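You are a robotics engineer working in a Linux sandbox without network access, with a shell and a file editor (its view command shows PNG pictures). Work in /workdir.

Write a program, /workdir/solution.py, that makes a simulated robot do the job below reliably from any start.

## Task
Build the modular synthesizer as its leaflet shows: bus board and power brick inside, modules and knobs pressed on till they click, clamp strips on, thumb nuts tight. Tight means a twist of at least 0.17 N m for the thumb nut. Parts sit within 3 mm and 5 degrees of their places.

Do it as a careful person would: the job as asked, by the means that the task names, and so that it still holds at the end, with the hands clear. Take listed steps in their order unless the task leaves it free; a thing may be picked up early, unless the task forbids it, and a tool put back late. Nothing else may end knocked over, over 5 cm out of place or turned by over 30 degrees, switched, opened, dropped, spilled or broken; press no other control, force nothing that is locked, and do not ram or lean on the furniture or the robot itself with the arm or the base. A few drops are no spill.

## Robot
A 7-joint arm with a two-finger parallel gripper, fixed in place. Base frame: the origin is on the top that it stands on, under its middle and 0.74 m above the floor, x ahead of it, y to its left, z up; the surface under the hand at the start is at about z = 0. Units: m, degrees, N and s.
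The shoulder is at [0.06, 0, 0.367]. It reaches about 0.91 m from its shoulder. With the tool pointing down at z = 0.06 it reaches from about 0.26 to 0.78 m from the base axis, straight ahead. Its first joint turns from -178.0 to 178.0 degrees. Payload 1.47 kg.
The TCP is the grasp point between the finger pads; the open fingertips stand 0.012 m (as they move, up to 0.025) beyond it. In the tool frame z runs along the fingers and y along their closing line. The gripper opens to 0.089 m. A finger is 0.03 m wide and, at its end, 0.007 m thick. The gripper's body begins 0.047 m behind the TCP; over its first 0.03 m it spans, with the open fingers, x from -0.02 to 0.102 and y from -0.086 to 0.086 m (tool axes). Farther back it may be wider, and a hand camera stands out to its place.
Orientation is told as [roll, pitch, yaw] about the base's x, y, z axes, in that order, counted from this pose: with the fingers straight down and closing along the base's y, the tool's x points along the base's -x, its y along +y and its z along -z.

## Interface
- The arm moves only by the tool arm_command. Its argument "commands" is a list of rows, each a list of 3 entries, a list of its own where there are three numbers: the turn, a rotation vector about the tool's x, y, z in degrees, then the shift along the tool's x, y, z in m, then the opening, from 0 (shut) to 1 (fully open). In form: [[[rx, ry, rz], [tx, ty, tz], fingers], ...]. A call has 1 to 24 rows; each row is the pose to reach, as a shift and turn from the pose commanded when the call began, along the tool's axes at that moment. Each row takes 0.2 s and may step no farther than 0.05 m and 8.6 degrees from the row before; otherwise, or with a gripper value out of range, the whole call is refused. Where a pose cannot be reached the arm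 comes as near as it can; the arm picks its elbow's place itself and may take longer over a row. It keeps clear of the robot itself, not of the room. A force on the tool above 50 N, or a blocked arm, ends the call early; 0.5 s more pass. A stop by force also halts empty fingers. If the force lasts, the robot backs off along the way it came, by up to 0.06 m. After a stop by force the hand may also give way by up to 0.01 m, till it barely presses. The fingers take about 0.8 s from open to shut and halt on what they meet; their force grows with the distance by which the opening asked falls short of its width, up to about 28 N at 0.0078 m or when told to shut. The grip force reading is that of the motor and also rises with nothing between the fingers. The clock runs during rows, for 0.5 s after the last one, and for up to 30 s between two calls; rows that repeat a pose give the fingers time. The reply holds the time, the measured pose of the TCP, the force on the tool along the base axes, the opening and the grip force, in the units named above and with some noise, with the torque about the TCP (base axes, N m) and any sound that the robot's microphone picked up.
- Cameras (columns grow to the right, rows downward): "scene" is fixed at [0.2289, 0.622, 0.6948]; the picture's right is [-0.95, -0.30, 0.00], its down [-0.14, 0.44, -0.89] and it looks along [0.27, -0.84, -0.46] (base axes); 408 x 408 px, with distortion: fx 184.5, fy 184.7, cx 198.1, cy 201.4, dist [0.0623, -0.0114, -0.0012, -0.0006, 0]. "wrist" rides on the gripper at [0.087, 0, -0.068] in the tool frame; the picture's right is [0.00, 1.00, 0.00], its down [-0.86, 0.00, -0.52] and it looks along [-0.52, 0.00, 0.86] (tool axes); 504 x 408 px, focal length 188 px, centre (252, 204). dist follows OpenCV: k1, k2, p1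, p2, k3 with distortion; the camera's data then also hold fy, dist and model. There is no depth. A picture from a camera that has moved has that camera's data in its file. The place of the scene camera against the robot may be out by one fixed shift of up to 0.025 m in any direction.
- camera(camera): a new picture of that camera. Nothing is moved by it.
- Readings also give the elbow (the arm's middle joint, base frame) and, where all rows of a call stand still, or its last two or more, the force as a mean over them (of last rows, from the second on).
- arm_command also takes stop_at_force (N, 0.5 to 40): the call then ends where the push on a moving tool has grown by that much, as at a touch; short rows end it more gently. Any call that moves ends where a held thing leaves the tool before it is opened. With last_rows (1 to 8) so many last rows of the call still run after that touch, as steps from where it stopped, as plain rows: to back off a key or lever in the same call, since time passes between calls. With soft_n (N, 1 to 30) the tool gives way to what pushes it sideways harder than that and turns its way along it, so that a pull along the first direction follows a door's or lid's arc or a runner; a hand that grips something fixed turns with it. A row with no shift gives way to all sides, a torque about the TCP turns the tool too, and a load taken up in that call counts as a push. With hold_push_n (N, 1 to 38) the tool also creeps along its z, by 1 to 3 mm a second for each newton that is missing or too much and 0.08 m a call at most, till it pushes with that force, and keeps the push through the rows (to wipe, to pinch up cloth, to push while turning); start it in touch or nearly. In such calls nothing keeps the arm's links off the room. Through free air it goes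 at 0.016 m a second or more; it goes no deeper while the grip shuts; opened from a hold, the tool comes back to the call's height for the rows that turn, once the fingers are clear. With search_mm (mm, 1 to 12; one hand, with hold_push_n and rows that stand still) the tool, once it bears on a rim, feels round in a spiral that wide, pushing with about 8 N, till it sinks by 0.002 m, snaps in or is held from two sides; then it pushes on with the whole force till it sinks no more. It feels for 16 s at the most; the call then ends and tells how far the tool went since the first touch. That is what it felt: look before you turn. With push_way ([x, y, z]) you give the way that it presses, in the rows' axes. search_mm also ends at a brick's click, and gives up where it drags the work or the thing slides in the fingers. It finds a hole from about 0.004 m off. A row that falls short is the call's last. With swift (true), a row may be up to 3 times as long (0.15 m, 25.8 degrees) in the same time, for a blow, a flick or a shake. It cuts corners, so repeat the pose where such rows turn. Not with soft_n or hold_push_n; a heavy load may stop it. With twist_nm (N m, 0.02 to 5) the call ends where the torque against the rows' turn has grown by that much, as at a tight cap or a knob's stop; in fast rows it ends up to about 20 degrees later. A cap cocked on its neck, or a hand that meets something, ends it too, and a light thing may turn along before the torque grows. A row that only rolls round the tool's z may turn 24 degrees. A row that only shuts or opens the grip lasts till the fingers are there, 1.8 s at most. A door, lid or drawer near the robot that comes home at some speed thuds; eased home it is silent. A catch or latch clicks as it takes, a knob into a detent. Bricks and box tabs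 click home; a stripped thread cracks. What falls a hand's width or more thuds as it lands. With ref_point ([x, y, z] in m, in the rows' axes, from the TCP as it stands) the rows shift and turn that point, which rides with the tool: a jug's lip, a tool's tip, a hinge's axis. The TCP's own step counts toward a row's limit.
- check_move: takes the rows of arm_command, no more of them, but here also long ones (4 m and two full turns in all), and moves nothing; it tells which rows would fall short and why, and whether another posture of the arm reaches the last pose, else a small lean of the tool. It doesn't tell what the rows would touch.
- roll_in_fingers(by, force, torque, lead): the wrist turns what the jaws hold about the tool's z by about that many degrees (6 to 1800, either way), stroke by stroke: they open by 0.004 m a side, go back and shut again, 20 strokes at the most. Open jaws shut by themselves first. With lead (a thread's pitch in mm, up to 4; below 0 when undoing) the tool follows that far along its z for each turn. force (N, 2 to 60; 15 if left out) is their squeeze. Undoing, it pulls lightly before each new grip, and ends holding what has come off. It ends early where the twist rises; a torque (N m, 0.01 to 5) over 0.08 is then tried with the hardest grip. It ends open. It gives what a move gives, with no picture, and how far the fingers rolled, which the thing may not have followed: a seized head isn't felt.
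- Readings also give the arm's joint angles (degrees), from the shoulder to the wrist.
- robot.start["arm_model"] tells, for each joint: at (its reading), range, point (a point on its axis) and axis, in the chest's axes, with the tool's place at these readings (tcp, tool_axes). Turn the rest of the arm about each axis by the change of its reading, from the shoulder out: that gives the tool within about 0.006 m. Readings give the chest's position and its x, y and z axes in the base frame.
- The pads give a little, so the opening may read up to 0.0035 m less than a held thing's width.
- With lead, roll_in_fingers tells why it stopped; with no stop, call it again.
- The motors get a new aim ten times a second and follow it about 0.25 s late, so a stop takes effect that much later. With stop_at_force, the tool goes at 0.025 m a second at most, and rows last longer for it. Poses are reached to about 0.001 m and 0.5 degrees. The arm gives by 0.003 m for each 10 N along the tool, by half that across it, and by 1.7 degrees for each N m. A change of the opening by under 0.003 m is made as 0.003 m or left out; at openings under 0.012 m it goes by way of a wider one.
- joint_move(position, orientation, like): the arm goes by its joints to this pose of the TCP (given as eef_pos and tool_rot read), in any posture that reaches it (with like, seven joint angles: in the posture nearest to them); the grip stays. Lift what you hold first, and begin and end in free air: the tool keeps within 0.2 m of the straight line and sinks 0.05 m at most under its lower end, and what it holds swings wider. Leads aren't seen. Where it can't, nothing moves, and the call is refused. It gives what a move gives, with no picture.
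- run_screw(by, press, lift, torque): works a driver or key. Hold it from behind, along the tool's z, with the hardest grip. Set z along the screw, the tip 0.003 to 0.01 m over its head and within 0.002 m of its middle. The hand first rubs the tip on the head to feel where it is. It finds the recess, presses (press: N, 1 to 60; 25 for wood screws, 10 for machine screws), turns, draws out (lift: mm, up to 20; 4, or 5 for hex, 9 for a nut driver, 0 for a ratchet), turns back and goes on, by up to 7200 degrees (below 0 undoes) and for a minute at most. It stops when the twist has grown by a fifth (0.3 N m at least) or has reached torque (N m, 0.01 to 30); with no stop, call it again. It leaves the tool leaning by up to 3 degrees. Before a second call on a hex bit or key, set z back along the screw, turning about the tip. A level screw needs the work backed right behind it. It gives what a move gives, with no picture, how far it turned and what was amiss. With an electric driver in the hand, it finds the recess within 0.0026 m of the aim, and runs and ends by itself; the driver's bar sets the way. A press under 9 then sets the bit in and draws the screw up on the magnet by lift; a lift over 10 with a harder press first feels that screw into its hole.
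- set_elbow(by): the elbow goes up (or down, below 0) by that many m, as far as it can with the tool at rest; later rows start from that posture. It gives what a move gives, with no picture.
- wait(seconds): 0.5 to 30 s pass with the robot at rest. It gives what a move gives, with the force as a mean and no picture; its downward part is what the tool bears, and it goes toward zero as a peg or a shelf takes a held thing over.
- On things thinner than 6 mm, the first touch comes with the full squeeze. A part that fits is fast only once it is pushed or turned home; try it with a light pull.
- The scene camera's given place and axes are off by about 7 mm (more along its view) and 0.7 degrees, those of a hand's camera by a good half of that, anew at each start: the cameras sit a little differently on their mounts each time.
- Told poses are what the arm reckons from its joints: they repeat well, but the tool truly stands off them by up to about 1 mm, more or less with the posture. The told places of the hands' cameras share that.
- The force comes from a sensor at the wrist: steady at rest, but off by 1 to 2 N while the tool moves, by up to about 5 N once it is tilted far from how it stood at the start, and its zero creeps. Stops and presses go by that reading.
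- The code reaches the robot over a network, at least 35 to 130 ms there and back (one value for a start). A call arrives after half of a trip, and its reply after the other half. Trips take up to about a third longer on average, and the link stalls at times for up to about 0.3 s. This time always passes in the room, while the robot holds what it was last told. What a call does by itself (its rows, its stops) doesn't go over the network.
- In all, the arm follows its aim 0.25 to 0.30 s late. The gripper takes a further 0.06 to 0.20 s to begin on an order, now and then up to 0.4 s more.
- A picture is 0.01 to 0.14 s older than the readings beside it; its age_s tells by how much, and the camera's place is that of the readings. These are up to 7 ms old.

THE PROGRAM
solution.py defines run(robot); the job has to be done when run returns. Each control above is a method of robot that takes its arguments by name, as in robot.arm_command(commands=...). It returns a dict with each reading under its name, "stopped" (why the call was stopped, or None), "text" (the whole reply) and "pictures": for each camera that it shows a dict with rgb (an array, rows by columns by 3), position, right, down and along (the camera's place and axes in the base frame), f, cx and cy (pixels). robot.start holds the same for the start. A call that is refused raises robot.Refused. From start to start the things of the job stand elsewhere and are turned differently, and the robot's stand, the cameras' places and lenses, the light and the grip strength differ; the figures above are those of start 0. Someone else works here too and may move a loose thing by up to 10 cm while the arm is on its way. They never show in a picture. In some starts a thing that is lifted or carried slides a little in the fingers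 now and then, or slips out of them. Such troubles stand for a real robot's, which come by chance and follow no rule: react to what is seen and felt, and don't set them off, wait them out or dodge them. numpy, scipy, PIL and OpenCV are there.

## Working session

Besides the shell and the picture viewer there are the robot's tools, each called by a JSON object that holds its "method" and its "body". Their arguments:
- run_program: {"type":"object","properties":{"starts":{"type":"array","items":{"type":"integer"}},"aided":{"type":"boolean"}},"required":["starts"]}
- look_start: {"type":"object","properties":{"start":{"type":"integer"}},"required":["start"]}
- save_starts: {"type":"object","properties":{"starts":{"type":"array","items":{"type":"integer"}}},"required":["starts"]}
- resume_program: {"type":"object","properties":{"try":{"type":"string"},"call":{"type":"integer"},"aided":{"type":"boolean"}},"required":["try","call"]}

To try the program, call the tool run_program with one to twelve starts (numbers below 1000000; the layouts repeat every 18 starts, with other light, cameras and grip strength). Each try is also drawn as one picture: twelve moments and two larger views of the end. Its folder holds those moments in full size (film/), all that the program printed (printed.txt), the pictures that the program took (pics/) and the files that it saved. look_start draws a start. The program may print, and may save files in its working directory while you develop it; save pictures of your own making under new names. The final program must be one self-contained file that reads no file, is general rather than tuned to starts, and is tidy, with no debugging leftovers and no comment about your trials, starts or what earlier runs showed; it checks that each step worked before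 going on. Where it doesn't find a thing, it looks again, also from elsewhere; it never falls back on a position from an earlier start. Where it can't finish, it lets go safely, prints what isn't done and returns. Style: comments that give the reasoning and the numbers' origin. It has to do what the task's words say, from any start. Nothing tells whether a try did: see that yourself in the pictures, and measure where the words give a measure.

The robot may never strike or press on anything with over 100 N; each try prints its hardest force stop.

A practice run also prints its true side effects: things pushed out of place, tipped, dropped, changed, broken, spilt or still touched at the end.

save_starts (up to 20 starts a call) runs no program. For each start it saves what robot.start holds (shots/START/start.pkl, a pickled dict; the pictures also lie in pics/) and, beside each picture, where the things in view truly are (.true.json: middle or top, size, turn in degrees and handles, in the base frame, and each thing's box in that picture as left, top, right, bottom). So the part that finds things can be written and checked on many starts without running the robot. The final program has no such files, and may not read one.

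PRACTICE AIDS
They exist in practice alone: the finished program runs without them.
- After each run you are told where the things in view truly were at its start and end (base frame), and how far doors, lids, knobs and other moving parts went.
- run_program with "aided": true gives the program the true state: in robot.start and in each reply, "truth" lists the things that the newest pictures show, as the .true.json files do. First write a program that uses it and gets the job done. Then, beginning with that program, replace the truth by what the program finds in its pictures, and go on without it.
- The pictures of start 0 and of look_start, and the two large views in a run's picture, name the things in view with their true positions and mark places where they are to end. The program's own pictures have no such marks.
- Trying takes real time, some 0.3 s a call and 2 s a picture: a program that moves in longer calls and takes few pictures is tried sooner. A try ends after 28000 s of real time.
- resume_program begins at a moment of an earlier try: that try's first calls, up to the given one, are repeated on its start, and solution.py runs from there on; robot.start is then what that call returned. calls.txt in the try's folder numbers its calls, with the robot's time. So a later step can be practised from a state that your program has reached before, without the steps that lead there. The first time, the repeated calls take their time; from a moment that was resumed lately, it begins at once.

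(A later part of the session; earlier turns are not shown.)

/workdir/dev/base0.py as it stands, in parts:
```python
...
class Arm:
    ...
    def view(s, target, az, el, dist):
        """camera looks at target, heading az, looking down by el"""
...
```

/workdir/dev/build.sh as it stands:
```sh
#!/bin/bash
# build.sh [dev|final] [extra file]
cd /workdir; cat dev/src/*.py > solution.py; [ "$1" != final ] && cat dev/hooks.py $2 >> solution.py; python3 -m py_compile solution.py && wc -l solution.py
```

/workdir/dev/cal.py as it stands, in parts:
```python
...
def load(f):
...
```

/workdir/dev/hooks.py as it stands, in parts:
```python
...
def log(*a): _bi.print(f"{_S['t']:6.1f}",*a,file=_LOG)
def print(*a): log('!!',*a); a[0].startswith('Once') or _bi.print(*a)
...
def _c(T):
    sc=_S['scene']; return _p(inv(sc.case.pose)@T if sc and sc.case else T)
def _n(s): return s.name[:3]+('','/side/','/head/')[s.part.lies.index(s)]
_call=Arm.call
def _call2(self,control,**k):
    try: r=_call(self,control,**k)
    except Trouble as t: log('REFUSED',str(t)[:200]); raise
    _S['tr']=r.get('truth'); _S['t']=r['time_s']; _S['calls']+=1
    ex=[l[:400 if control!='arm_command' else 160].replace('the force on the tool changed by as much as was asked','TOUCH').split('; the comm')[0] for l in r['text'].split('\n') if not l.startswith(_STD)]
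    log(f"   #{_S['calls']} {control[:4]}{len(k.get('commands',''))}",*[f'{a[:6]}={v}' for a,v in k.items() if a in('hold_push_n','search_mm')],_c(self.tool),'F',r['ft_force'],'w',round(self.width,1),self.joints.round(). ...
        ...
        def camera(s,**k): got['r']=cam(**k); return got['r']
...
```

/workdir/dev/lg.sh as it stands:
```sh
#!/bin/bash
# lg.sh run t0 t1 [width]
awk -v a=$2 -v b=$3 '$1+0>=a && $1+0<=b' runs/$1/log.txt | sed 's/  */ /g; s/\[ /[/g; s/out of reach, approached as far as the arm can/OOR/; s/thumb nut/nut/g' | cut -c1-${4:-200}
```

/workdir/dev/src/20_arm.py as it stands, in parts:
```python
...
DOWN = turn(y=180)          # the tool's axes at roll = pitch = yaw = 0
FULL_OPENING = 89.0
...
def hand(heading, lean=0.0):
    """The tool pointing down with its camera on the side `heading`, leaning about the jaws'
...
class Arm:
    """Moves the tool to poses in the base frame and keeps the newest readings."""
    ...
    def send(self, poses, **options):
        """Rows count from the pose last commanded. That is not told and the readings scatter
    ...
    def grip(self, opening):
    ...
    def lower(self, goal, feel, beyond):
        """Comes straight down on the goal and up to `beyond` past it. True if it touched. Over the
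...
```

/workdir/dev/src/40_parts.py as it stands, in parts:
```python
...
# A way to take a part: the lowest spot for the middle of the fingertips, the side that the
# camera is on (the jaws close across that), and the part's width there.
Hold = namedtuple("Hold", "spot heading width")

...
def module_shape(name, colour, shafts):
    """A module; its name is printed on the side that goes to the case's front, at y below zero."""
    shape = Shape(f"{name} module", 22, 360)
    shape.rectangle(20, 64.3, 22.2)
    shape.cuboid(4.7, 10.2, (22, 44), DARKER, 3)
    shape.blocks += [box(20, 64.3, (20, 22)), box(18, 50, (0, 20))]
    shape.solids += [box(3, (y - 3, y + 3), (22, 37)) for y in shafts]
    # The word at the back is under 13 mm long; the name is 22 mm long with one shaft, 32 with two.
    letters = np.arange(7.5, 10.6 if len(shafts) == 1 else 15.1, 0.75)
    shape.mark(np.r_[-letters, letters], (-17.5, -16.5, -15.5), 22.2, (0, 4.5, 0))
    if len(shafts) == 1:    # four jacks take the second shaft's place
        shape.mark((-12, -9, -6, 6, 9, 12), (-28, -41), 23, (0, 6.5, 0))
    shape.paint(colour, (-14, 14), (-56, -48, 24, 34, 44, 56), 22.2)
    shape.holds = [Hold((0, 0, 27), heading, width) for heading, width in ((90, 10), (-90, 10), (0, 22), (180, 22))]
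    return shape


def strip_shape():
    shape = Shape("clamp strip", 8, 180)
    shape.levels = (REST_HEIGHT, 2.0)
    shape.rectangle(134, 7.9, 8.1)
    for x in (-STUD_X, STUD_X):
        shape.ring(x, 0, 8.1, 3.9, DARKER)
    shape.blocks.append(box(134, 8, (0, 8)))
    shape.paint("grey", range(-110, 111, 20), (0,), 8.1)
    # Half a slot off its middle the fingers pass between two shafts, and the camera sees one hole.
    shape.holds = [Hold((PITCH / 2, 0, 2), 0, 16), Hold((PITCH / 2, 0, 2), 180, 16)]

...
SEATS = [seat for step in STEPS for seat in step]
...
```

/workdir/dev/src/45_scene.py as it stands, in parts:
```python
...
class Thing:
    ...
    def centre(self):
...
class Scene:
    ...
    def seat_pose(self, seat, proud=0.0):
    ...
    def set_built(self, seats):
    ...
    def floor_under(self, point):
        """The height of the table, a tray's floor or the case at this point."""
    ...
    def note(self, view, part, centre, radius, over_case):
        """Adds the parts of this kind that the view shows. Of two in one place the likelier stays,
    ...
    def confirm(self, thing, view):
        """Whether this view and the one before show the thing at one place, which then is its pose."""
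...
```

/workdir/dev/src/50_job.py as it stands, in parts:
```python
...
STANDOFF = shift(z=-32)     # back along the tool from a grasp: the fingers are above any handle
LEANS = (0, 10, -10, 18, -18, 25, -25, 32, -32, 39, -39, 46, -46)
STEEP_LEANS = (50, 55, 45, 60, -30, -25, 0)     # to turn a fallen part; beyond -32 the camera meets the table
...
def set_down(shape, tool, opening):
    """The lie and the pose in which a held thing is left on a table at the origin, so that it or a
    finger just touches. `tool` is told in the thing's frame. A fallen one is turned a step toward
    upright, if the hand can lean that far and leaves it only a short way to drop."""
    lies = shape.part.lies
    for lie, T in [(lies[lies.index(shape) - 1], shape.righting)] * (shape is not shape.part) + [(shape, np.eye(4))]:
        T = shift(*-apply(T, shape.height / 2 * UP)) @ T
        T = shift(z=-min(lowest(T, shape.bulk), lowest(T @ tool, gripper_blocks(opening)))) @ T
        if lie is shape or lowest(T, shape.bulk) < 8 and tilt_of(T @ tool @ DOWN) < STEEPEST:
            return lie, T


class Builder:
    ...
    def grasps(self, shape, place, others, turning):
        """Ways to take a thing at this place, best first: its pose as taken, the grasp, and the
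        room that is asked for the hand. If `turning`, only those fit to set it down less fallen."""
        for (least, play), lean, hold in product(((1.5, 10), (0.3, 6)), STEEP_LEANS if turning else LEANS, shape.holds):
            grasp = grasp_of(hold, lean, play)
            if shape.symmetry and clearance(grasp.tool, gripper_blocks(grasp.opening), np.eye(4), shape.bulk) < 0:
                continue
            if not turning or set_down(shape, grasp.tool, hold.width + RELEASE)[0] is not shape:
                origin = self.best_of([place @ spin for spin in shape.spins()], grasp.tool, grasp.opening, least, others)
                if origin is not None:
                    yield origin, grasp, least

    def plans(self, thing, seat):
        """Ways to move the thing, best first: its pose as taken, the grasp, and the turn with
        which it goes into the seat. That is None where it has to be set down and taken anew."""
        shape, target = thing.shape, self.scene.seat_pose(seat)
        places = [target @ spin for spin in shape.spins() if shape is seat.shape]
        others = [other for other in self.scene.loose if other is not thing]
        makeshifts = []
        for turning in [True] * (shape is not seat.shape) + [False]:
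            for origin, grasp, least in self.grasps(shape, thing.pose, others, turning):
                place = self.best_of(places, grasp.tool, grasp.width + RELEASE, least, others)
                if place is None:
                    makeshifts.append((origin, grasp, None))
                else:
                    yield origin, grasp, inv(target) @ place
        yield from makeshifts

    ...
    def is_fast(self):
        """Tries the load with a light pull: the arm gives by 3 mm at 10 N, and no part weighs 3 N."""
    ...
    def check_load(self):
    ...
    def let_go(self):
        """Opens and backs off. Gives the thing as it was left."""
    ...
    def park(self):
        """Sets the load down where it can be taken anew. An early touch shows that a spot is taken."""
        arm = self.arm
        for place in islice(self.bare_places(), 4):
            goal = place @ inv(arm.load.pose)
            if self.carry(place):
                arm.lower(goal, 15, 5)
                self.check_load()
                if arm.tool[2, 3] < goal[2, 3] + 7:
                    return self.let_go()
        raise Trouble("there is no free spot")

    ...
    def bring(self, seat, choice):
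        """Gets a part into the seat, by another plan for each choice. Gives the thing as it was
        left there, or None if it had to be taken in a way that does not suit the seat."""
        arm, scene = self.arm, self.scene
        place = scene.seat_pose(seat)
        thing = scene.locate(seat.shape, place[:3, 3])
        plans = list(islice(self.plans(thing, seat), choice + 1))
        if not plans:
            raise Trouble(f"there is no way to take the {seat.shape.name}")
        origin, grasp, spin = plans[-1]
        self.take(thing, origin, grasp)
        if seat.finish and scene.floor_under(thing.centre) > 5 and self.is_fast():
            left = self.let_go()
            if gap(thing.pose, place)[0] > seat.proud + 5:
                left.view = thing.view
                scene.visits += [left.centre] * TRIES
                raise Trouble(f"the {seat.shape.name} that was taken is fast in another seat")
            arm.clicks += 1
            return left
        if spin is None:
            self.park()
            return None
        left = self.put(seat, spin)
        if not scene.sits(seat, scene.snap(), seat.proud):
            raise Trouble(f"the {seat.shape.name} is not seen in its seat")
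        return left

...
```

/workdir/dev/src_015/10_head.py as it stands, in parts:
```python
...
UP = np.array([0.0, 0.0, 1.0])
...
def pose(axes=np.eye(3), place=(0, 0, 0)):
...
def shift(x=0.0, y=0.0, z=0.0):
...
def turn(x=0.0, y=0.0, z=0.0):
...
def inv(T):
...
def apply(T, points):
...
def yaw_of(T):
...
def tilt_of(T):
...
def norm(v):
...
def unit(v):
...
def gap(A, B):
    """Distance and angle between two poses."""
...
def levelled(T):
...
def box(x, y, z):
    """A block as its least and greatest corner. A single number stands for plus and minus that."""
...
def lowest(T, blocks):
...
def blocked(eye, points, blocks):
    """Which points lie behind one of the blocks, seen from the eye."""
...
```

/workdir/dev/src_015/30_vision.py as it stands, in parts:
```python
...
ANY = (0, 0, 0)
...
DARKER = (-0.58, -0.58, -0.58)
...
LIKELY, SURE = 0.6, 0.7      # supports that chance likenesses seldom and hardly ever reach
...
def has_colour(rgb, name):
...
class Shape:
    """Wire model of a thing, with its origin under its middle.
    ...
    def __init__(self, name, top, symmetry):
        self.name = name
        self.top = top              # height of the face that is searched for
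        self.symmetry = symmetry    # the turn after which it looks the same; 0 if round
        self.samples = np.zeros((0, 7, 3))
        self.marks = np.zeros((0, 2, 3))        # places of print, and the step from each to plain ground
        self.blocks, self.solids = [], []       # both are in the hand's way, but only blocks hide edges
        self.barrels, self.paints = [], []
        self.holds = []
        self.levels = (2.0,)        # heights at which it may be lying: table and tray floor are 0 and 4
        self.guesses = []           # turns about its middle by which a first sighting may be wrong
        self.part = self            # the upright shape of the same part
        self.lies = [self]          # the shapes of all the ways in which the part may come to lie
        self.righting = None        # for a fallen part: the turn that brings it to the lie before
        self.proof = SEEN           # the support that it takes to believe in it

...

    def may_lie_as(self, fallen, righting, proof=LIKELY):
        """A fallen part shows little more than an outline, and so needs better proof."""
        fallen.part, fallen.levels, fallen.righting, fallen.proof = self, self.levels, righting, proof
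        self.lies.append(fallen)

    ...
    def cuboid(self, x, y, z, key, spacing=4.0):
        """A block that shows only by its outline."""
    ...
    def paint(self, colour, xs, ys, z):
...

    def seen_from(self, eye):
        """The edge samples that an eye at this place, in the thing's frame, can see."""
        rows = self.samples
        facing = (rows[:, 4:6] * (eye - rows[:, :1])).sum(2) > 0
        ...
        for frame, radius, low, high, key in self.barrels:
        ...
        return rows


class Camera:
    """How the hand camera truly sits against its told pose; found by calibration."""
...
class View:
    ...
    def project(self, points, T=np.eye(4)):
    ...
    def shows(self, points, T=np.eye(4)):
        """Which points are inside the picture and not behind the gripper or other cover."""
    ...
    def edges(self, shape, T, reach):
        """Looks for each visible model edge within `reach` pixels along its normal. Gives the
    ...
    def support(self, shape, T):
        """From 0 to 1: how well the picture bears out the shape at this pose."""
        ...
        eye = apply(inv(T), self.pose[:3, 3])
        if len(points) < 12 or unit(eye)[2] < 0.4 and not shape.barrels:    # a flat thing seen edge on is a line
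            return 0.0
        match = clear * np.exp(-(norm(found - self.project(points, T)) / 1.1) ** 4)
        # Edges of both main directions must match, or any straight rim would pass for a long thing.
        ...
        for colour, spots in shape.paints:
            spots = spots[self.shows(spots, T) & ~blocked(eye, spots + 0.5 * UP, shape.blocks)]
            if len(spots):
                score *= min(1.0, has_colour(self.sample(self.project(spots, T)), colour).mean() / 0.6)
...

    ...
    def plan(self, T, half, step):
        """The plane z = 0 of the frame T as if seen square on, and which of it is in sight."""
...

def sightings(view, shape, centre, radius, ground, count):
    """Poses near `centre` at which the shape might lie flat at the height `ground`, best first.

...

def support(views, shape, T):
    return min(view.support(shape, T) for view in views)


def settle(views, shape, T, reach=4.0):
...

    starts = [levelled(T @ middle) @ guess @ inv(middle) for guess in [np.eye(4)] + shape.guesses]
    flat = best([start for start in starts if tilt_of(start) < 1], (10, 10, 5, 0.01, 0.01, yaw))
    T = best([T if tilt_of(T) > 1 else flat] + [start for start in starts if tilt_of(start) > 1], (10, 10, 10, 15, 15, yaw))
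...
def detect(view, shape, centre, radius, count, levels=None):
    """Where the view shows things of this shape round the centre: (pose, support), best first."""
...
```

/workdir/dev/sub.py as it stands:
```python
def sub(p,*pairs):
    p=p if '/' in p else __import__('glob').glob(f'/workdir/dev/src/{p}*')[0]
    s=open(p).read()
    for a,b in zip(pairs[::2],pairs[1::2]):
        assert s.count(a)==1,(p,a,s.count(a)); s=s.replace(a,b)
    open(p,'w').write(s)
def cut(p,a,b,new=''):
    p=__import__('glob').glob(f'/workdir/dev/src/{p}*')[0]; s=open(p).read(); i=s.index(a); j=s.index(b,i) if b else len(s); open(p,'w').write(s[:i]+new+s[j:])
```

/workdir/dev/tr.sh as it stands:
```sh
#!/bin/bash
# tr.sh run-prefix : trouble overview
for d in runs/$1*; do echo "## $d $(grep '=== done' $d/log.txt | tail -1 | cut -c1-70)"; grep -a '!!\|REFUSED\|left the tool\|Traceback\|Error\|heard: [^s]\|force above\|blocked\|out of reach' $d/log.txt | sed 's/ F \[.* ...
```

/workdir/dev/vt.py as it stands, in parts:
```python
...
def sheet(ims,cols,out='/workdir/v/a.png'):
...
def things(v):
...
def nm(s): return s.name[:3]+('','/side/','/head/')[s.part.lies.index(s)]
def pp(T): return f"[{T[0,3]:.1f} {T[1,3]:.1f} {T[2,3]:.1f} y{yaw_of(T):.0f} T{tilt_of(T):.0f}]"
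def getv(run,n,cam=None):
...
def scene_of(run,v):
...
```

View /workdir/v/a.png

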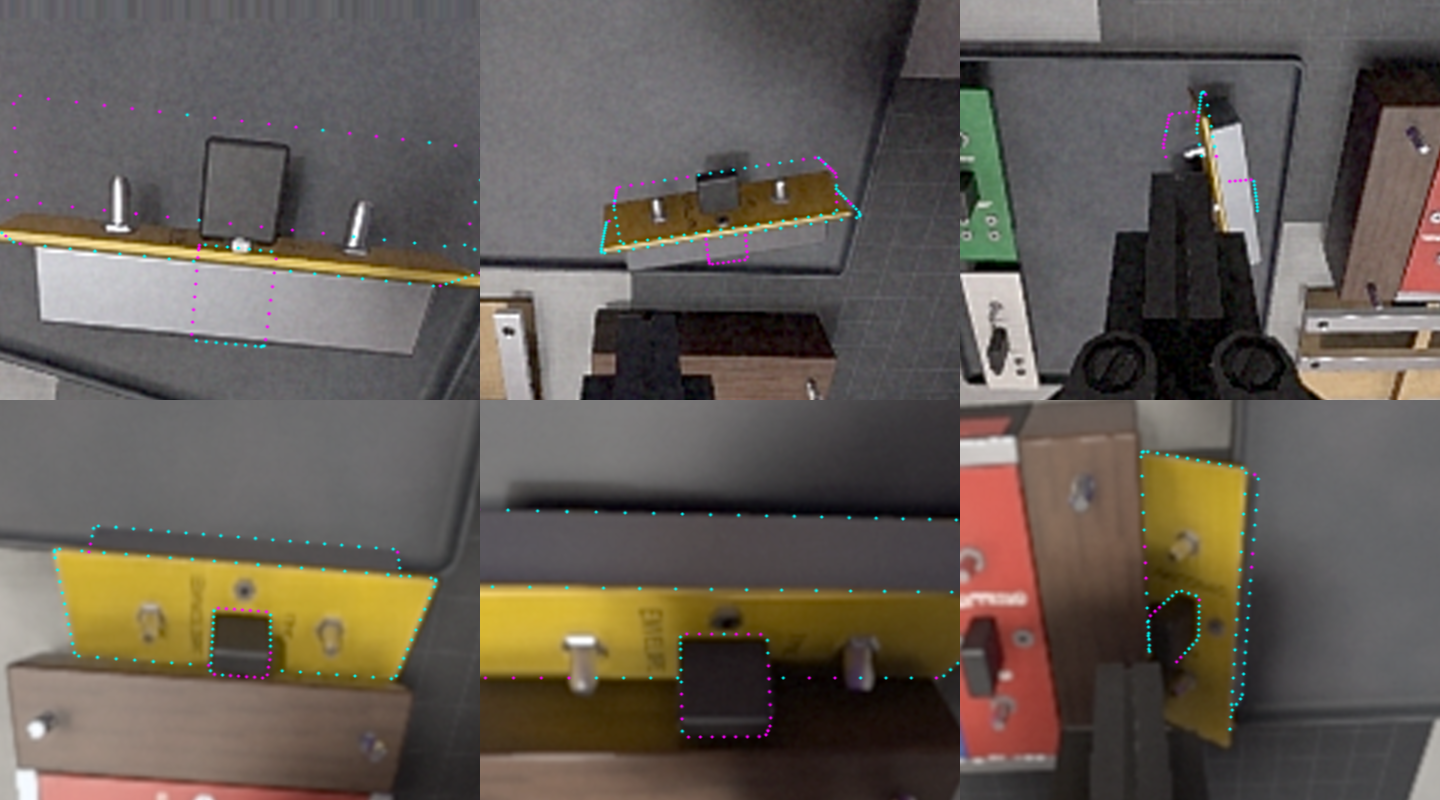

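```bash
cd /workdir && cp -r dev/src dev/src_016 && cat > /tmp/e4.py <<'EOF'
exec(open('/workdir/dev/sub.py').read())
sub('30','''        self.guesses = []           # turns about its middle by which a first sighting may be wrong
''','''        self.tilts = []             # for a tumbled part: the turns in which it is searched for
        self.guesses = []           # turns about its middle by which a first sighting may be wrong
''','''        if len(points) < 12 or unit(eye)[2] < 0.4 and not shape.barrels:    # a flat thing seen edge on is a line
            return 0.0
''','''        if len(points) < 12 or unit(eye)[2] < 0.4 and not (shape.barrels or shape.tilts):
            return 0.0      # a flat thing seen edge on is a mere line
''')
cut('30','def sightings(view','def support(views','''def pattern(shape, T, eye, level):
    """The edges of a thing at T as the eye sees them on this level, told in complex numbers: their
    places, their normals and their colour keys, and the spots of each paint. Of a thing that lies
    flat only the upper edges are taken, which look the same from anywhere."""
    eye = eye if shape.tilts else apply(T, 1e5 * UP + (1, 2, 0))

    def mapped(points):
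        rays = apply(T, points) - eye
        return (eye + rays * (level - eye[2]) / rays[:, 2:] - T[:3, 3])[:, :2] @ (1, 1j)

    rows = shape.seen_from(apply(inv(T), eye))
    if not shape.tilts:
        rows = rows[(np.abs(rows[:, 0, 2] - shape.top) < (13 if shape.barrels else 2.5)) & (np.abs(rows[:, 1, 2]) < 0.8)]
    places = mapped(rows[:, 0])
    normals = 1j * (mapped(rows[:, 0] + rows[:, 1]) - places)
    normals *= np.sign(((mapped(rows[:, 0] + rows[:, 2]) - places) * normals.conj()).real)
    paints = [mapped(shape.bare(spots, apply(inv(T), eye))) for _, spots in shape.paints]
    return places, normals, rows[:, 3], paints


def sightings(view, shape, centre, radius, ground, count):
    """Poses near `centre` at which the shape might rest on the height `ground`, best first.

    The picture is mapped on the level of the shape's upper edges. There those edges are a rigid
    pattern, so all places are tried at once by correlation, for one turn after the other."""
    level, size = ground + shape.top, norm(shape.samples[:, 0, :2]).max()
    step = max((view.pose[2, 3] - level) / view.focal, size / 60, radius / 160)
    border, middle = int((size + 40 * bool(shape.tilts)) / step) + 2, int(radius / step)
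    image, seen, grid = view.plan(shift(centre[0], centre[1], level), [(border + middle) * step] * 2, step)
    smooth = cv2.GaussianBlur(image, (0, 0), 0.7)
    scale = seen[..., None] / (cv2.GaussianBlur(image, (0, 0), 2.5) + 15)
    slope = (cv2.Sobel(smooth, -1, 1, 0) + 1j * cv2.Sobel(smooth, -1, 0, 1)) * scale / 4
    # Gradients are complex numbers. Squared, they no longer tell which side is the brighter.
    # For each colour key there are 16 maps: how clear an edge is at each of 16 bearings.
    maps = {}
    for key in set(map(tuple, shape.samples[:, 3])):
        field = slope @ key if any(key) else (slope ** 2).sum(2)
        field = field / (np.abs(field) + (0.12 if any(key) else 0.12 ** 2))
        maps[key] = [cv2.GaussianBlur(np.maximum((field * bearing).real, 0).astype(np.float32), (0, 0), 0.8)
                     for bearing in np.exp(-2j * np.pi * np.arange(16) / 16)]
    masks = [(has_colour(smooth, colour) & seen).astype(np.float32) for colour, _ in shape.paints]
    grid = grid[border:-border, border:-border]

    def mean_over(layers, places):
        corners = np.round([places.imag / step, places.real / step]).astype(int).clip(-border, border) + border
        total = np.zeros(grid.shape[:2], np.float32)
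        for layer, row, column in zip(layers, *corners):
            total += layer[row:row + len(total), column:column + len(total)]
        return total / len(places)

    found = []
    for tilt in shape.tilts or [np.eye(4)]:
        rest = shift(centre[0], centre[1], ground - lowest(tilt, shape.bulk))
        best, best_yaw = np.zeros(grid.shape[:2]), np.zeros(grid.shape[:2])
        for yaw in np.arange(0, 180, np.degrees(2.2 * step / size)) if shape.symmetry else [0]:
            places, normals, keys, paints = pattern(shape, rest @ turn(z=yaw) @ tilt, view.pose[:3, 3], level)
            score = 1.0
            for mask, spots in zip(masks, paints):
                score = score * (np.minimum(1, mean_over([mask] * len(spots), spots) / 0.6) if len(spots) else 1)
            if np.max(score) > 0.5:
                bearings = np.round(np.angle(normals ** np.where(keys.any(1), 1, 2)) * 8 / np.pi).astype(int) % 16
                score = score * mean_over([maps[tuple(key)][k] for key, k in zip(keys, bearings)], places)
                best_yaw[score > best] = yaw
                best = np.maximum(best, score)
        best[norm(grid) > radius] = 0
        for _ in range(count):
            at = np.unravel_index(best.argmax(), best.shape)
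            if best[at] > 0.15:
                found.append((best[at], shift(*grid[at][:2]) @ rest @ turn(z=best_yaw[at]) @ tilt))
            best[norm(grid - grid[at]) < 0.3 * size + 12] = 0
    return [T for _, T in sorted(found, key=lambda item: -item[0])[:count + len(shape.tilts)]]


''')
sub('30','''    def seen_from(self, eye):''','''    def bare(self, spots, eye):
        """Those spots on the thing that it does not itself hide from the eye."""
        return spots[~blocked(eye, spots + 0.5 * unit(eye - spots), self.blocks)]

    def seen_from(self, eye):''',
'''            spots = spots[self.shows(spots, T) & ~blocked(eye, spots + 0.5 * UP, shape.blocks)]
''','''            spots = shape.bare(spots[self.shows(spots, T)], eye)
''')
sub('40','box(18, 50, (0, 20))]','box(16, 54.4, (0, 20))]',
'''((90, 10), (-90, 10), (0, 22), (180, 22))]
    return shape
''','''((90, 10), (-90, 10), (0, 22), (180, 22))]

    # It may lean on something, lie on its side (79 degrees) or on its handle (125), and then shows its body.
    tumbled = Shape(shape.name, 22, 360)
    tumbled.cuboid(20, 64.3, (20, 22.2), ANY)
    tumbled.cuboid(16, 54.4, (0, 20), ANY)
    tumbled.cuboid(4.7, 10.2, (22, 44), DARKER, 3)
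    tumbled.solids, tumbled.marks, tumbled.paints = shape.solids, shape.marks, list(shape.paints)
    tumbled.paint("grey", (-16.2, 16.2), (-40, -20, 0, 20, 40), 7)
    tumbled.tilts = [turn(y=side * roll) for roll in (30, 55, 79, 125) for side in (-1, 1)] + [turn(x=20), turn(x=-20)]
    tumbled.holds = shape.holds
    shape.may_lie_as(tumbled, np.eye(4))
    return shape
''')
EOF
python3 /tmp/e4.py; cat > /tmp/m3.py <<'EOF'
exec(open('/workdir/dev/vt.py').read())
S=[s.shape for s in SEATS if s.shape.name.startswith('yellow')][0]
for run,ns in (('012_start8',(37,38,41,46,47)),('015_start51',(29,30,31,32,34,37,39))):
    for n in ns:
        v=getv(run,n); t=[x for x in things(v) if x['name'].startswith('yellow')][0]; c=np.array(t['centre'])*1000; t0=time.time(); o=''
        for L in S.lies:
            for T,s in detect(v,L,c+(40,50,0),160,3,(2,28,50)): o+=f" {nm(L)} {s:.2f} {apply(T,22*UP)-c} y{yaw_of(T):.0f} T{tilt_of(T):.0f} |"
        print(run,n,round(norm(v.pose[:3,3]-c)),round(time.time()-t0,1),o)
EOF
python3 /tmp/m3.py
```

```text
012_start8 37 195 12.7  yel 0.58 [172.57 128.5   30.07] y-179 T0 | yel 0.57 [ 93.83 167.05  55.07] y179 T4 | yel/side/ 0.63 [96.93 66.57 26.42] y-90 T74 |
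012_start8 38 312 10.1  yel 0.67 [167.01  77.53  68.97] y178 T7 | yel 0.45 [125.23 105.27  29.54] y175 T0 | yel/side/ 0.81 [ 0.88 -0.07 -1.1 ] y105 T83 | yel/side/ 0.75 [108.62  72.41  59.91] y-4 T145 |
012_start8 41 354 9.3  yel 0.48 [ 63.27 187.55  51.65] y-179 T0 | yel/side/ 0.73 [ 48.17 208.16  20.53] y0 T127 | yel/side/ 0.69 [ 29.56 120.93 -12.25] y-89 T145 | yel/side/ 0.61 [-76.34 127.41  27.28] y6 T66 |
012_start8 46 356 7.2  yel/side/ 0.92 [-1.31 -3.15 -1.89] y104 T79 | yel/side/ 0.68 [14.23 93.07 31.65] y-91 T123 |
012_start8 47 309 12.9  yel 0.56 [158.35 150.91   8.85] y-1 T4 | yel/side/ 0.60 [ 99.21 173.5   -4.39] y-0 T134 |
015_start51 29 239 11.8  yel 0.82 [-1.    1.29 -5.16] y-45 T5 | yel 0.51 [ 79.37 178.65  43.68] y-131 T0 | yel 0.47 [-17.75 186.96  30.08] y-131 T0 | yel/side/ 0.82 [-0.99  1.38 -5.01] y-45 T5 |
015_start51 30 145 13.2  yel 0.49 [24.   45.27 -2.41] y134 T4 | yel/side/ 0.71 [ 0.36 -0.05  0.95] y135 T36 |
015_start51 31 230 13.3  yel 0.58 [ 2.33 -0.74 -8.87] y-45 T0 | yel/side/ 0.79 [-0.84  0.52  1.32] y135 T26 |
015_start51 32 143 13.2  yel 0.48 [32.13 29.32 22.53] y135 T4 | yel/side/ 0.74 [ 0.41 -0.17  1.25] y135 T35 |
015_start51 34 311 8.2  yel 0.63 [-4.36  3.6   4.77] y134 T0 | yel 0.60 [105.09 158.63  56.04] y-133 T5 | yel 0.54 [ 75.18 112.52  37.09] y-131 T0 | yel/side/ 0.79 [-12.23   6.9  -11.76] y134 T33 | yel/side/ 0.64 [ 66.82 140.27  24.89] y-130 T28 |
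015_start51 37 320 8.9  yel 0.48 [ 2.62 -2.8   1.64] y-45 T0 | yel 0.45 [-18.45  42.64  49.04] y135 T0 | yel/side/ 0.63 [-0.38  0.61  2.82] y135 T31 |
015_start51 39 326 8.1  yel 0.53 [ 2.92 -3.53  4.56] y-44 T5 |
```

```bash
cd /workdir && cat > /tmp/e5.py <<'EOF'
exec(open('/workdir/dev/sub.py').read())
sub('30','''    starts = [levelled(T @ middle) @ guess @ inv(middle) for guess in [np.eye(4)] + shape.guesses]
''','''    guesses = [np.eye(4)] + shape.guesses + shape.tilts * (len(views) > 1)
    starts = [levelled(T @ middle) @ guess @ inv(middle) for guess in guesses]
''')
sub('40','''# camera is on (the jaws close across that), and the part's width there.
Hold = namedtuple("Hold", "spot heading width")''','''# camera is on (the jaws close across that), the part's width there, and for a poor hold how many
# degrees of extra lean it is worth to avoid it.
Hold = namedtuple("Hold", "spot heading width poor", defaults=[0])''',
'''    tumbled.paint("grey", (-16.2''','''    tumbled.paint(colour, (-12, 0, 12), (-60, 60), 19.8)
    tumbled.paint("grey", (-16.2''',
'''    tumbled.holds = shape.holds
''','''    # Where the handle lies against something, only a corner of it can be pinched.
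    tumbled.holds = shape.holds + [Hold((x, 0, 27), heading, 22, 2 * abs(x)) for x in (-8, 8, -16, 16) for heading in (0, 180)]
''')
sub('50','''LEANS = (0, 10, -10, 18, -18, 25, -25, 32, -32, 39, -39, 46, -46)''','''LEANS = (0, 10, -10, 18, -18, 25, -25, 32, -32, 39, -39, 46, -46, 53, 60)''',
'''        for (least, play), lean, hold in product(((1.5, 10), (0.3, 6)), STEEP_LEANS if turning else LEANS, shape.holds):
''','''        def awkward(way):
            lean, hold = way
            return max(abs(lean), round(tilt_of(place @ hand(hold.heading, lean) @ DOWN)) - 5) + hold.poor

        ways = list(product(STEEP_LEANS, shape.holds)) if turning else sorted(product(LEANS, shape.holds), key=awkward)
        for (least, play), (lean, hold) in product(((1.5, 10), (0.3, 6)), ways):
''','''[True] * (shape is not seat.shape) + [False]''','''[True] * (shape is not seat.shape and not shape.tilts) + [False]''',
'''        """Sets the load down where it can be taken anew. An early touch shows that a spot is taken."""
        arm = self.arm
''','''        """Sets the load down where it can be taken anew. An early touch shows that a spot is taken,
        unless it comes as early at the next spot: then the load hangs lower than was thought."""
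        arm, expected = self.arm, 0
''','''                arm.lower(goal, 15, 5)
                self.check_load()
                if arm.tool[2, 3] < goal[2, 3] + 7:
                    return self.let_go()
''','''                arm.lower(goal, 15 + 25 * (arm.load.shape is not arm.load.shape.part), 5)
                self.check_load()
                early = arm.tool[2, 3] - goal[2, 3]
                if early < 7 or abs(early - expected) < 3:
                    return self.let_go()
                expected = early
''',
'''        if seat.finish and scene.floor_under(thing.centre) > 5 and self.is_fast():
''','''        seated = any(gap(thing.pose, scene.seat_pose(other))[0] < other.proud + 5 for other in SEATS if other.shape is thing.shape)
        if seat.finish and seated and self.is_fast():
''')
EOF
python3 /tmp/e5.py; cat > /tmp/m4.py <<'EOF'
exec(open('/workdir/dev/vt.py').read())
seat=[s for s in SEATS if s.shape.name.startswith('yellow')][0]; S=seat.shape
for run,ns in (('012_start8',(37,38,46)),('015_start51',(29,30,31))):
    cam=Camera(); vs=[getv(run,n,cam) for n in ns]; B,sc=scene_of(run,vs[0]); sc.upset.add(S)
    t=[x for x in things(vs[0]) if x['name'].startswith('yellow')][0]; c=np.array(t['centre'])*1000
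    for a,b in zip(vs,vs[1:]):
        sc.loose=[]; t0=time.time(); sc.note(a,S,c+(40,30,0),160,True); print(run,round(time.time()-t0),[f"{nm(x.shape)} {x.score:.2f} {x.centre-c}" for x in sc.loose])
        for x in list(sc.loose):
            t0=time.time(); ok=sc.confirm(x,b); print('  confirm',ok,round(time.time()-t0),nm(x.shape),round(x.score,2),x.centre-c,pp(x.pose))
            if ok:
                sc.loose=[x]; t0=time.time()
                for o,g,s in islice(B.plans(x,seat),4): print('     ',pp(g.tool@DOWN),g.opening,'world',pp(o@g.tool@DOWN),s is None,round(time.time()-t0))
EOF
python3 /tmp/m4.py
```

```text
012_start8 13 ['yel 0.56 [ 93.79 166.99  55.12]', 'yel 0.53 [144.81 127.78  30.36]', 'yel/side/ 0.72 [-0.39 -1.29 -2.93]']
  confirm False 3 yel 0.56 [ 93.79 166.99  55.12] [317.6 -457.2 57.2 y179 T4]
  confirm False 3 yel 0.53 [144.81 127.78  30.36] [369.1 -495.5 32.4 y-180 T3]
  confirm True 3 yel/side/ 0.72 [ 0.54 -0.74 -0.32] [219.5 -602.4 20.0 y102 T80]
012_start8 9 ['yel/side/ 0.81 [ 0.88 -0.08 -1.09]', 'yel/side/ 0.67 [150.17 131.31  11.73]']
  confirm True 1 yel/side/ 0.73 [-0.25  0.06 -1.17] [218.7 -601.4 20.9 y102 T85]
  confirm False 3 yel/side/ 0.67 [150.17 131.31  11.73] [395.0 -491.5 38.8 y-13 T98]
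015_start51 11 ['yel 0.83 [-0.96  1.31 -4.96]', 'yel 0.51 [ 79.36 178.65  43.67]']
  confirm True 3 yel/side/ 0.75 [ 0.24 -0.05  0.73] [587.2 -289.2 10.9 y135 T36]
      [-18.6 0.0 55.4 y180 T18] 32 world [575.3 -276.7 66.7 y-45 T18] True 0
      [-18.6 0.0 55.4 y-0 T18] 32 world [575.3 -276.7 66.7 y135 T18] True 0
      [-17.4 0.0 54.2 y-0 T10] 32 world [575.1 -276.5 65.0 y135 T26] True 0
      [-28.6 0.0 52.5 y180 T60] 32 world [582.3 -283.7 70.2 y-45 T24] True 0
  confirm False 3 yel 0.51 [ 79.36 178.65  43.67] [657.4 -101.3 49.7 y-131 T0]
015_start51 12 ['yel/side/ 0.71 [ 0.36 -0.05  0.95]']
  confirm True 3 yel/side/ 0.75 [ 0.35 -0.18  1.22] [587.4 -289.2 11.3 y135 T36]
      [-18.6 0.0 55.4 y180 T18] 32 world [575.3 -277.1 67.2 y-45 T18] True 0
      [-18.6 0.0 55.4 y-0 T18] 32 world [575.3 -277.1 67.2 y135 T18] True 0
      [-17.4 0.0 54.2 y-0 T10] 32 world [575.1 -276.9 65.5 y135 T26] True 0
      [-19.8 0.0 56.0 y180 T25] 32 world [575.7 -277.5 68.3 y-45 T11] True 0
```

```bash
cd /workdir && cat > /tmp/e6.py <<'EOF'
exec(open('/workdir/dev/sub.py').read())
sub('50','46, -46, 53, 60)','46, -46, 55, 67, 79, 90)',
'''    upright, if the hand can lean that far and leaves it only a short way to drop."""
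    lies = shape.part.lies
    for lie, T in [(lies[lies.index(shape) - 1], shape.righting)] * (shape is not shape.part) + [(shape, np.eye(4))]:
''','''    upright, if the hand can lean that far and leaves it only a short way to drop. A tumbled one is
    turned till the hand leans by 55 degrees; the last 35 it falls by itself."""
    lies, righting = shape.part.lies, shape.righting
    if shape.tilts:
        righting = turn(*max(tilt_of(tool @ DOWN) - 55, 0) * unit(np.cross(UP, tool[:3, 2])))
    for lie, T in [(lies[lies.index(shape) - 1], righting)] * (shape is not shape.part) + [(shape, np.eye(4))]:
''')
sub('30','''    def may_lie_as(self, fallen, righting, proof=LIKELY):''','''    def may_lie_as(self, fallen, righting=None, proof=LIKELY):''')
sub('40','shape.may_lie_as(tumbled, np.eye(4))','shape.may_lie_as(tumbled)')
EOF
python3 /tmp/e6.py; sed -i 's/s is None,round/pp(set_down(x.shape,g.tool,27)[1]),pp(set_down(x.shape,g.tool,27)[1]@g.tool@DOWN),round/' /tmp/m4.py; python3 /tmp/m4.py | head -12
cat > dev/drop.py <<'EOF'

# ---- drop test: lets go of some parts on the way, skips the tightening
import random as _rnd
DROP_P=dict(bus=.5,pow=.6,red=.6,blu=.6,yel=.6,gre=.5,whi=.5,cla=.6,thu=.6,kno=.5)
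LAST_STEP=3
STEPS=STEPS[:LAST_STEP]
_D=dict(seat=None,armed=False,carry=False,until=1e9,fails=0,dropped=False)
class _Fail(Exception): pass
class _End(Exception): pass
_inst=Builder.install
def _install(self,seat):
    if _D['seat'] is None: _rnd.seed(int(self.scene.camera.error[0,3]*1e4))
    _D.update(seat=seat,armed=_rnd.random()<DROP_P[seat.shape.name[:3]],until=_S['t']+400,dropped=False); t0=_S['t']
    try:
        _inst(self,seat)
        if _D['dropped']: log('!! RECOVERED',seat.shape.name,round(_S['t']-t0))
    except (Trouble,_Fail) as t:
        _D['until']=1e9; log('!! FAILED',seat.shape.name,t); _bi.print('FAILED',seat.shape.name); _D['fails']+=1
        if self.arm.load:
            with suppress(Trouble): self.park()
        if self.arm.load: self.let_go()
        if _D['fails']>=2: raise _End
        self.scene.set_built(self.scene.built+[seat])
    _D['until']=1e9
Builder.install=_install
Builder.review=lambda self,seats: None
Builder.tighten=lambda self,seat: None
_call3=Arm.call
def _call4(self,control,**k):
    if _S['t']>_D['until']: raise _Fail('time')
    rows=k.get('commands',[])
    if _D['armed'] and _D['carry'] and len(rows)>=6:
        _D['armed']=False; _D['dropped']=True; n=_rnd.randrange(1,len(rows)-1); wide=(self.width+14)/FULL_OPENING
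        k['commands']=[r[:2]+[wide if i>=n else r[2]] for i,r in enumerate(rows)][:n+2]
        _call3(self,control,**k); log('!! DROP',_n(self.load.shape),n,'of',len(rows),_c(self.tool))
        self.grip(0); self.send([self.aim]*4)
        for t in _S['tr'] or []:
            if t['name'].split()[-1]==self.load.shape.name.split()[-1] and t['name'][:3]==self.load.shape.name[:3] and 'centre' in t and (self.load.shape.symmetry or t.get('tilt',0)>8):
                log('!! LIES tilt',t.get('tilt'),_c(shift(*np.array(t['centre'])*1000)@turn(z=t['yaw'])))
        _D['b'].check_load()
    return _call3(self,control,**k)
Arm.call=_call4
_carry=Builder.carry
def _carry2(self,place):
    _D['carry']=True; _D['b']=self
    try: return _carry(self,place)
    finally: _D['carry']=False
Builder.carry=_carry2
_run2=run
def run(robot):
    try: _run2(robot)
    except _End: _bi.print('ended')
EOF
sed -i "s/_S\['tr'\]=r.get('truth');/_S['tr']=r.get('truth'); _S['tr']=_S['tr']['things'] if isinstance(_S['tr'],dict) else _S['tr'];/" dev/hooks.py
sed -i "s/def _n(s): return s.name\[:3\]+('','\/side\/','\/head\/')\[s.part.lies.index(s)\]/&/" dev/hooks.py
dev/build.sh dev dev/drop.py
```

```text
012_start8 12 ['yel 0.56 [ 93.79 166.99  55.12]', 'yel 0.53 [144.81 127.78  30.36]', 'yel/side/ 0.72 [-0.39 -1.29 -2.93]']
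  confirm False 3 yel 0.56 [ 93.79 166.99  55.12] [317.6 -457.2 57.2 y179 T4]
  confirm False 3 yel 0.53 [144.81 127.78  30.36] [369.1 -495.5 32.4 y-180 T3]
  confirm True 3 yel/side/ 0.72 [ 0.54 -0.74 -0.32] [219.5 -602.4 20.0 y102 T80]
      [20.0 -0.0 46.5 y-0 T79] 32 world [227.4 -644.2 47.5 y101 T1] [8.9 -0.0 6.5 y0 T24] [8.3 -0.0 57.1 y-0 T55] 1
      [25.0 -0.0 42.0 y-0 T90] 32 world [226.4 -639.0 51.6 y101 T10] [12.6 -0.0 9.2 y0 T35] [9.0 -0.0 57.9 y-0 T55] 1
      [12.0 -0.0 46.5 y-0 T79] 32 world [227.7 -645.5 39.6 y101 T1] [8.9 -0.0 6.5 y0 T24] [1.0 -0.0 53.9 y-0 T55] 1
      [28.0 -0.0 46.5 y-0 T79] 32 world [227.1 -642.9 55.4 y101 T1] [8.9 -0.0 6.5 y0 T24] [15.6 -0.0 60.4 y-0 T55] 1
012_start8 9 ['yel/side/ 0.81 [ 0.88 -0.08 -1.09]', 'yel/side/ 0.67 [150.17 131.31  11.73]']
  confirm True 1 yel/side/ 0.73 [-0.25  0.06 -1.17] [218.7 -601.4 20.9 y102 T85]
      [20.0 -0.0 46.5 y-0 T79] 32 world [227.0 -645.2 44.8 y101 T6] [8.9 -0.0 6.5 y0 T24] [8.3 -0.0 57.1 y-0 T55] 1
      [25.0 -0.0 42.0 y-0 T90] 32 world [226.0 -640.4 49.4 y101 T5] [12.6 -0.0 9.2 y0 T35] [9.0 -0.0 57.9 y-0 T55] 1
1806 solution.py
```

{"method": "run_program", "body": {"starts": [60], "aided": true}}

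```text
start 60: the program ran to its end; ended at 1200 s after 468 calls; force stops 0; side effects: none; picture: runs/016_start60/film.png
truly, at the start (base frame, m): synthesizer case middle [0.47, -0.155, 0.034], turned 136.0 degrees; bus board middle [0.655, 0.01, 0.025], turned 143.0 degrees; power brick middle [0.74, -0.219, 0.013], turned -159.0 degrees; clamp strip middle [0.621, -0.034, 0.022], turned 143.0 degrees; clamp strip middle [0.593, -0.071, 0.022], turned 143.0 degrees; red oscillator module middle [0.776, -0.28, 0.026], turned 135.0 degrees; blue filter module middle [0.676, -0.38, 0.026], turned 135.0 degrees; yellow envelope module middle [0.622, -0.327, 0.026], turned 135.0 degrees; white mixer module middle [0.83, -0.334, 0.026], turned 135.0 degrees; green delay module middle [0.73, -0.434, 0.026], turned 135.0 degrees; thumb nut middle [0.309, -0.033, 0.011], turned 135.0 degrees; thumb nut middle [0.274, 0.002, 0.011], turned 135.0 degrees; thumb nut middle [0.238, 0.038, 0.011], turned 135.0 degrees; thumb nut middle [0.203, 0.073, 0.011], turned 135.0 degrees; encoder knob middle [0.387, 0.045, 0.013], turned 135.0 degrees; encoder knob middle [0.351, 0.08, 0.013], turned 135.0 degrees
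truly, at the end (base frame, m): synthesizer case middle [0.47, -0.155, 0.034], turned 136.0 degrees; bus board middle [0.452, -0.173, 0.019], turned 136.0 degrees; power brick middle [0.488, -0.136, 0.017], turned -44.0 degrees; clamp strip middle [0.621, -0.034, 0.022], turned 143.0 degrees; clamp strip middle [0.593, -0.071, 0.022], turned 143.0 degrees; red oscillator module middle [0.528, -0.211, 0.05], turned 136.0 degrees; blue filter module middle [0.569, -0.22, 0.07], turned 138.0 degrees; yellow envelope module middle [0.47, -0.155, 0.05], turned 136.0 degrees; white mixer module middle [0.83, -0.334, 0.026], turned 135.0 degrees; green delay module middle [0.511, 0.184, 0.02], turned 37.0 degrees; thumb nut middle [0.309, -0.033, 0.011], turned 135.0 degrees; thumb nut middle [0.274, 0.002, 0.011], turned 135.0 degrees; thumb nut middle [0.238, 0.038, 0.011], turned 135.0 degrees; thumb nut middle [0.203, 0.073, 0.011], turned 135.0 degrees; encoder knob middle [0.387, 0.045, 0.013], turned 135.0 degrees; encoder knob middle [0.351, 0.08, 0.013], turned 135.0 degrees
FAILED blue module
FAILED green module
ended
```

```bash
cd /workdir && dev/tr.sh 016 60
```

```text
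## runs/016_start60  797.3 === done yellow module [ 0.  0. 28.] real 987 cpu 274
 62.8 !! DROP bus 7 of 12 [-11.5 -4.8 117.6 y-89.4]
 65.7 !! LIES tilt 14 [-27.2 -14.4 37.1 y16.2]
 65.7 !! the bus board slipped out of the fingers.
 98.3 !! RECOVERED bus board 50
 105.8 !! the power brick is not where it was.
 149.0 !! DROP red 6 of 12 [-129.0 -14.3 144.2 y179.9 T19.0]
 152.7 !! LIES tilt 16 [-200.3 -35.5 32.8 y-3.9]
 152.7 !! the red module slipped out of the fingers.
 243.8 !! the red module is not where it was.
 290.1 !! RECOVERED red module 156
 304.1 !! DROP blu 9 of 13 [-40.5 0.9 141.7 y-89.9 T10.1]
 307.0 !! LIES tilt 79 [-124.8 -24.4 69.8 y15.4]
 307.0 !! the blue module slipped out of the fingers.
 460.3 !! no blue module is to be found.
     x2
 690.4 !! FAILED blue module time
 722.9 !! DROP yel 1 of 11 [-206.4 8.1 140.5 y82.0]
 725.8 !! LIES tilt 0 [-235.5 15.7 26.1 y-9.6]
 725.8 !! the yellow module slipped out of the fingers.
 797.3 !! RECOVERED yellow module 107
 814.7 !! DROP gre 19 of 22 [220.3 -244.7 143.5 y89.8 T24.7]
 817.8 !! LIES tilt 79 [206.2 -272.0 20.8 y-98.7]
 817.8 !! the green module slipped out of the fingers.
 973.6 !! no green module is to be found.
     x2
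1200.2 !! FAILED green module time
1200.2 Traceback (most recent call last):
     x2
```

```bash
cd /workdir && dev/lg.sh 016_start60 307 470 210 | grep -av ' arm_\|join' | head -30; cat > dev/dv.py <<'EOF'
# dv.py run name n1 n2 ... : crops round the true place of a thing, with the best detection
exec(open('/workdir/dev/vt.py').read())
run,name=sys.argv[1:3]; ims=[]
for n in map(int,sys.argv[3:]):
    v=getv(run,n); c=[x for x in things(v) if name in x['name'] and 'centre' in x]; c=max(c,key=lambda x:x.get('tilt',0)) if c else None
    if c is None: print(n,'not in view'); continue
    p=np.array(c['centre'])*1000; d=norm(p-v.pose[:3,3]); sc=d/(62 if max(c['size'])>.06 else 30); print(n,v.tag,round(d),p,c['yaw'],c['tilt'])
    im=cv2.resize((255*(v.image/255)**(1/1.4)).astype(np.uint8),None,fx=sc,fy=sc,interpolation=cv2.INTER_CUBIC)
    ims.append(cv2.getRectSubPix(im,(500,460),tuple(map(float,v.project(p)*sc))))
sheet(ims,min(3,len(ims)))
EOF
grep -a " v[0-9]" runs/016_start60/log.txt | awk '$1>300' | cut -c1-40 | awk '{printf "%s %s %s; ",$1,$3,$4}' | cut -c1-1500
```

```text
 307.0 !! LIES tilt 79 [-124.8 -24.4 69.8 y15.4]
 307.0 !! Once more: the blue module slipped out of the fingers.
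 310.9 #125 v44 locate blue filter module tilt 79 [-124.8 -24.4 69.8 y15.4]
 310.9 confirm blu False [0.0] [-40.6 -0.3 8.6 y0.1] moved [0. 0.]
 310.9 note
 319.5 #127 v45 survey blue filter module tilt 79 [-124.8 -24.4 69.8 y15.4]
 327.1 #129 v46 survey blue filter module tilt 79 [-124.8 -24.4 69.8 y15.4]
 335.0 #131 v47 survey blue filter module tilt 79 [-124.8 -24.4 69.8 y15.4]
 341.1 #133 v48 survey blue filter module tilt 79 [-124.8 -24.4 69.8 y15.4]
 351.9 #135 v49 survey blue filter module tilt 79 [-124.8 -24.4 69.8 y15.4]
 355.5 #137 v50 survey blue filter module tilt 79 [-124.8 -24.4 69.8 y15.4]
 359.9 #139 v51 survey blue filter module tilt 79 [-124.8 -24.4 69.8 y15.4]
 366.4 #141 v52 survey blue filter module tilt 79 [-124.8 -24.4 69.8 y15.4]
 371.8 #143 v53 survey blue filter module tilt 79 [-124.8 -24.4 69.8 y15.4]
 371.8 survey yel0.96[-230.1 15.9 6.9 y-0.8] gre0.97[-380.8 18.8 5.3 y-0.9] whi0.99[-382.9 -122.7 7.4 y-0.9] cla0.82[-23.5 -191.8 17.6 y7.1] cla0.69[-22.8 -135.9 0.6 y7.5] cla0.50[-2.7 -82.4 21.4 y0.6] thu0.83[
 375.4 #145 v54 survey blue filter module tilt 79 [-124.8 -24.4 69.8 y15.4]
 379.1 #147 v55 survey blue filter module tilt 79 [-124.8 -24.4 69.8 y15.4]
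 384.3 #149 v56 survey blue filter module tilt 79 [-124.8 -24.4 69.8 y15.4]
 391.3 #153 v57 survey blue filter module tilt 79 [-124.8 -24.4 69.8 y15.4]
 394.8 #155 v58 survey blue filter module tilt 79 [-124.8 -24.4 69.8 y15.4]
 398.2 #157 v59 survey blue filter module tilt 79 [-124.8 -24.4 69.8 y15.4]
 403.0 #159 v60 survey blue filter module tilt 79 [-124.8 -24.4 69.8 y15.4]
 406.3 #161 v61 survey blue filter module tilt 79 [-124.8 -24.4 69.8 y15.4]
 410.0 #163 v62 survey blue filter module tilt 79 [-124.8 -24.4 69.8 y15.4]
 418.2 #166 v63 survey blue filter module tilt 79 [-124.8 -24.4 69.8 y15.4]
 421.8 #168 v64 survey blue filter module tilt 79 [-124.8 -24.4 69.8 y15.4]
 429.9 #170 v65 survey blue filter module tilt 79 [-124.8 -24.4 69.8 y15.4]
 434.6 #172 v66 survey blue filter module tilt 79 [-124.8 -24.4 69.8 y15.4]
 438.0 #174 v67 survey blue filter module tilt 79 [-124.8 -24.4 69.8 y15.4]
 443.1 #176 v68 survey blue filter module tilt 79 [-124.8 -24.4 69.8 y15.4]
310.9 v44 locate; 319.5 v45 survey; 327.1 v46 survey; 335.0 v47 survey; 341.1 v48 survey; 351.9 v49 survey; 355.5 v50 survey; 359.9 v51 survey; 366.4 v52 survey; 371.8 v53 survey; 375.4 v54 survey; 379.1 v55 survey; 384.3 v56 survey; 391.3 v57 survey; 394.8 v58 survey; 398.2 v59 survey; 403.0 v60 survey; 406.3 v61 survey; 410.0 v62 survey; 418.2 v63 survey; 421.8 v64 survey; 429.9 v65 survey; 434.6 v66 survey; 438.0 v67 survey; 443.1 v68 survey; 449.6 v69 survey; 453.0 v70 survey; 460.3 v71 survey; 466.0 v72 survey; 473.6 v73 survey; 481.4 v74 survey; 487.3 v75 survey; 497.7 v76 survey; 501.2 v77 survey; 505.5 v78 survey; 511.9 v79 survey; 517.2 v80 survey; 520.8 v81 survey; 524.4 v82 survey; 529.6 v83 survey; 534.3 v84 survey; 537.8 v85 survey; 541.2 v86 survey; 546.1 v87 survey; 549.3 v88 survey; 553.0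 v89 survey; 561.0 v90 survey; 564.6 v91 survey; 572.8 v92 survey; 577.4 v93 survey; 580.7 v94 survey; 586.0 v95 survey; 592.4 v96 survey; 595.8 v97 survey; 603.2 v98 survey; 608.9 v99 survey; 616.4 v100 survey; 624.0 v101 survey; 629.8 v102 survey; 639.5 v103 survey; 643.1 v104 survey; 647.2 v105 survey; 653.6 v106 survey; 658.8 v107 survey; 662.3 v108 survey; 665.9 v109 survey; 670.9 v110 survey; 675.6 v111 survey; 678.9 v112 survey; 682.3 v113 survey; 687.2 v114 survey; 690.4 v115 survey; 699.4 v116 locate; 707.7 v117 locate; 717.0 v118 take; 729.6 v119 locate; 745.5 v120 locate; 763.8 v121 locate; 768.5 v122 take; 776.5 v123 aim_at; 784.5 v124 bring; 801.9 v125 locate; 804
```

```bash
cd /workdir && python3 dev/dv.py 016_start60 blue 44 45 48 && cp v/a.png v/b.png && python3 dev/dv.py 016_start60 green 128 129 130 131 132 133 && python3 -c "
import cv2,numpy as np
a=cv2.imread('v/b.png'); b=cv2.imread('v/a.png'); cv2.imwrite('v/a.png',np.r_[a,b[:460]])"
```

```text
44 locate 162 [ 576. -224.   70.] 151.0 79
45 survey 329 [ 576. -224.   70.] 151.0 79
48 survey 263 [ 576. -224.   70.] 151.0 79
128 survey 667 [511. 184.  20.] 37.0 79
129 survey 350 [511. 184.  20.] 37.0 79
130 survey 357 [511. 184.  20.] 37.0 79
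131 survey 409 [511. 184.  20.] 37.0 79
132 survey 436 [511. 184.  20.] 37.0 79
133 survey 496 [511. 184.  20.] 37.0 79
```

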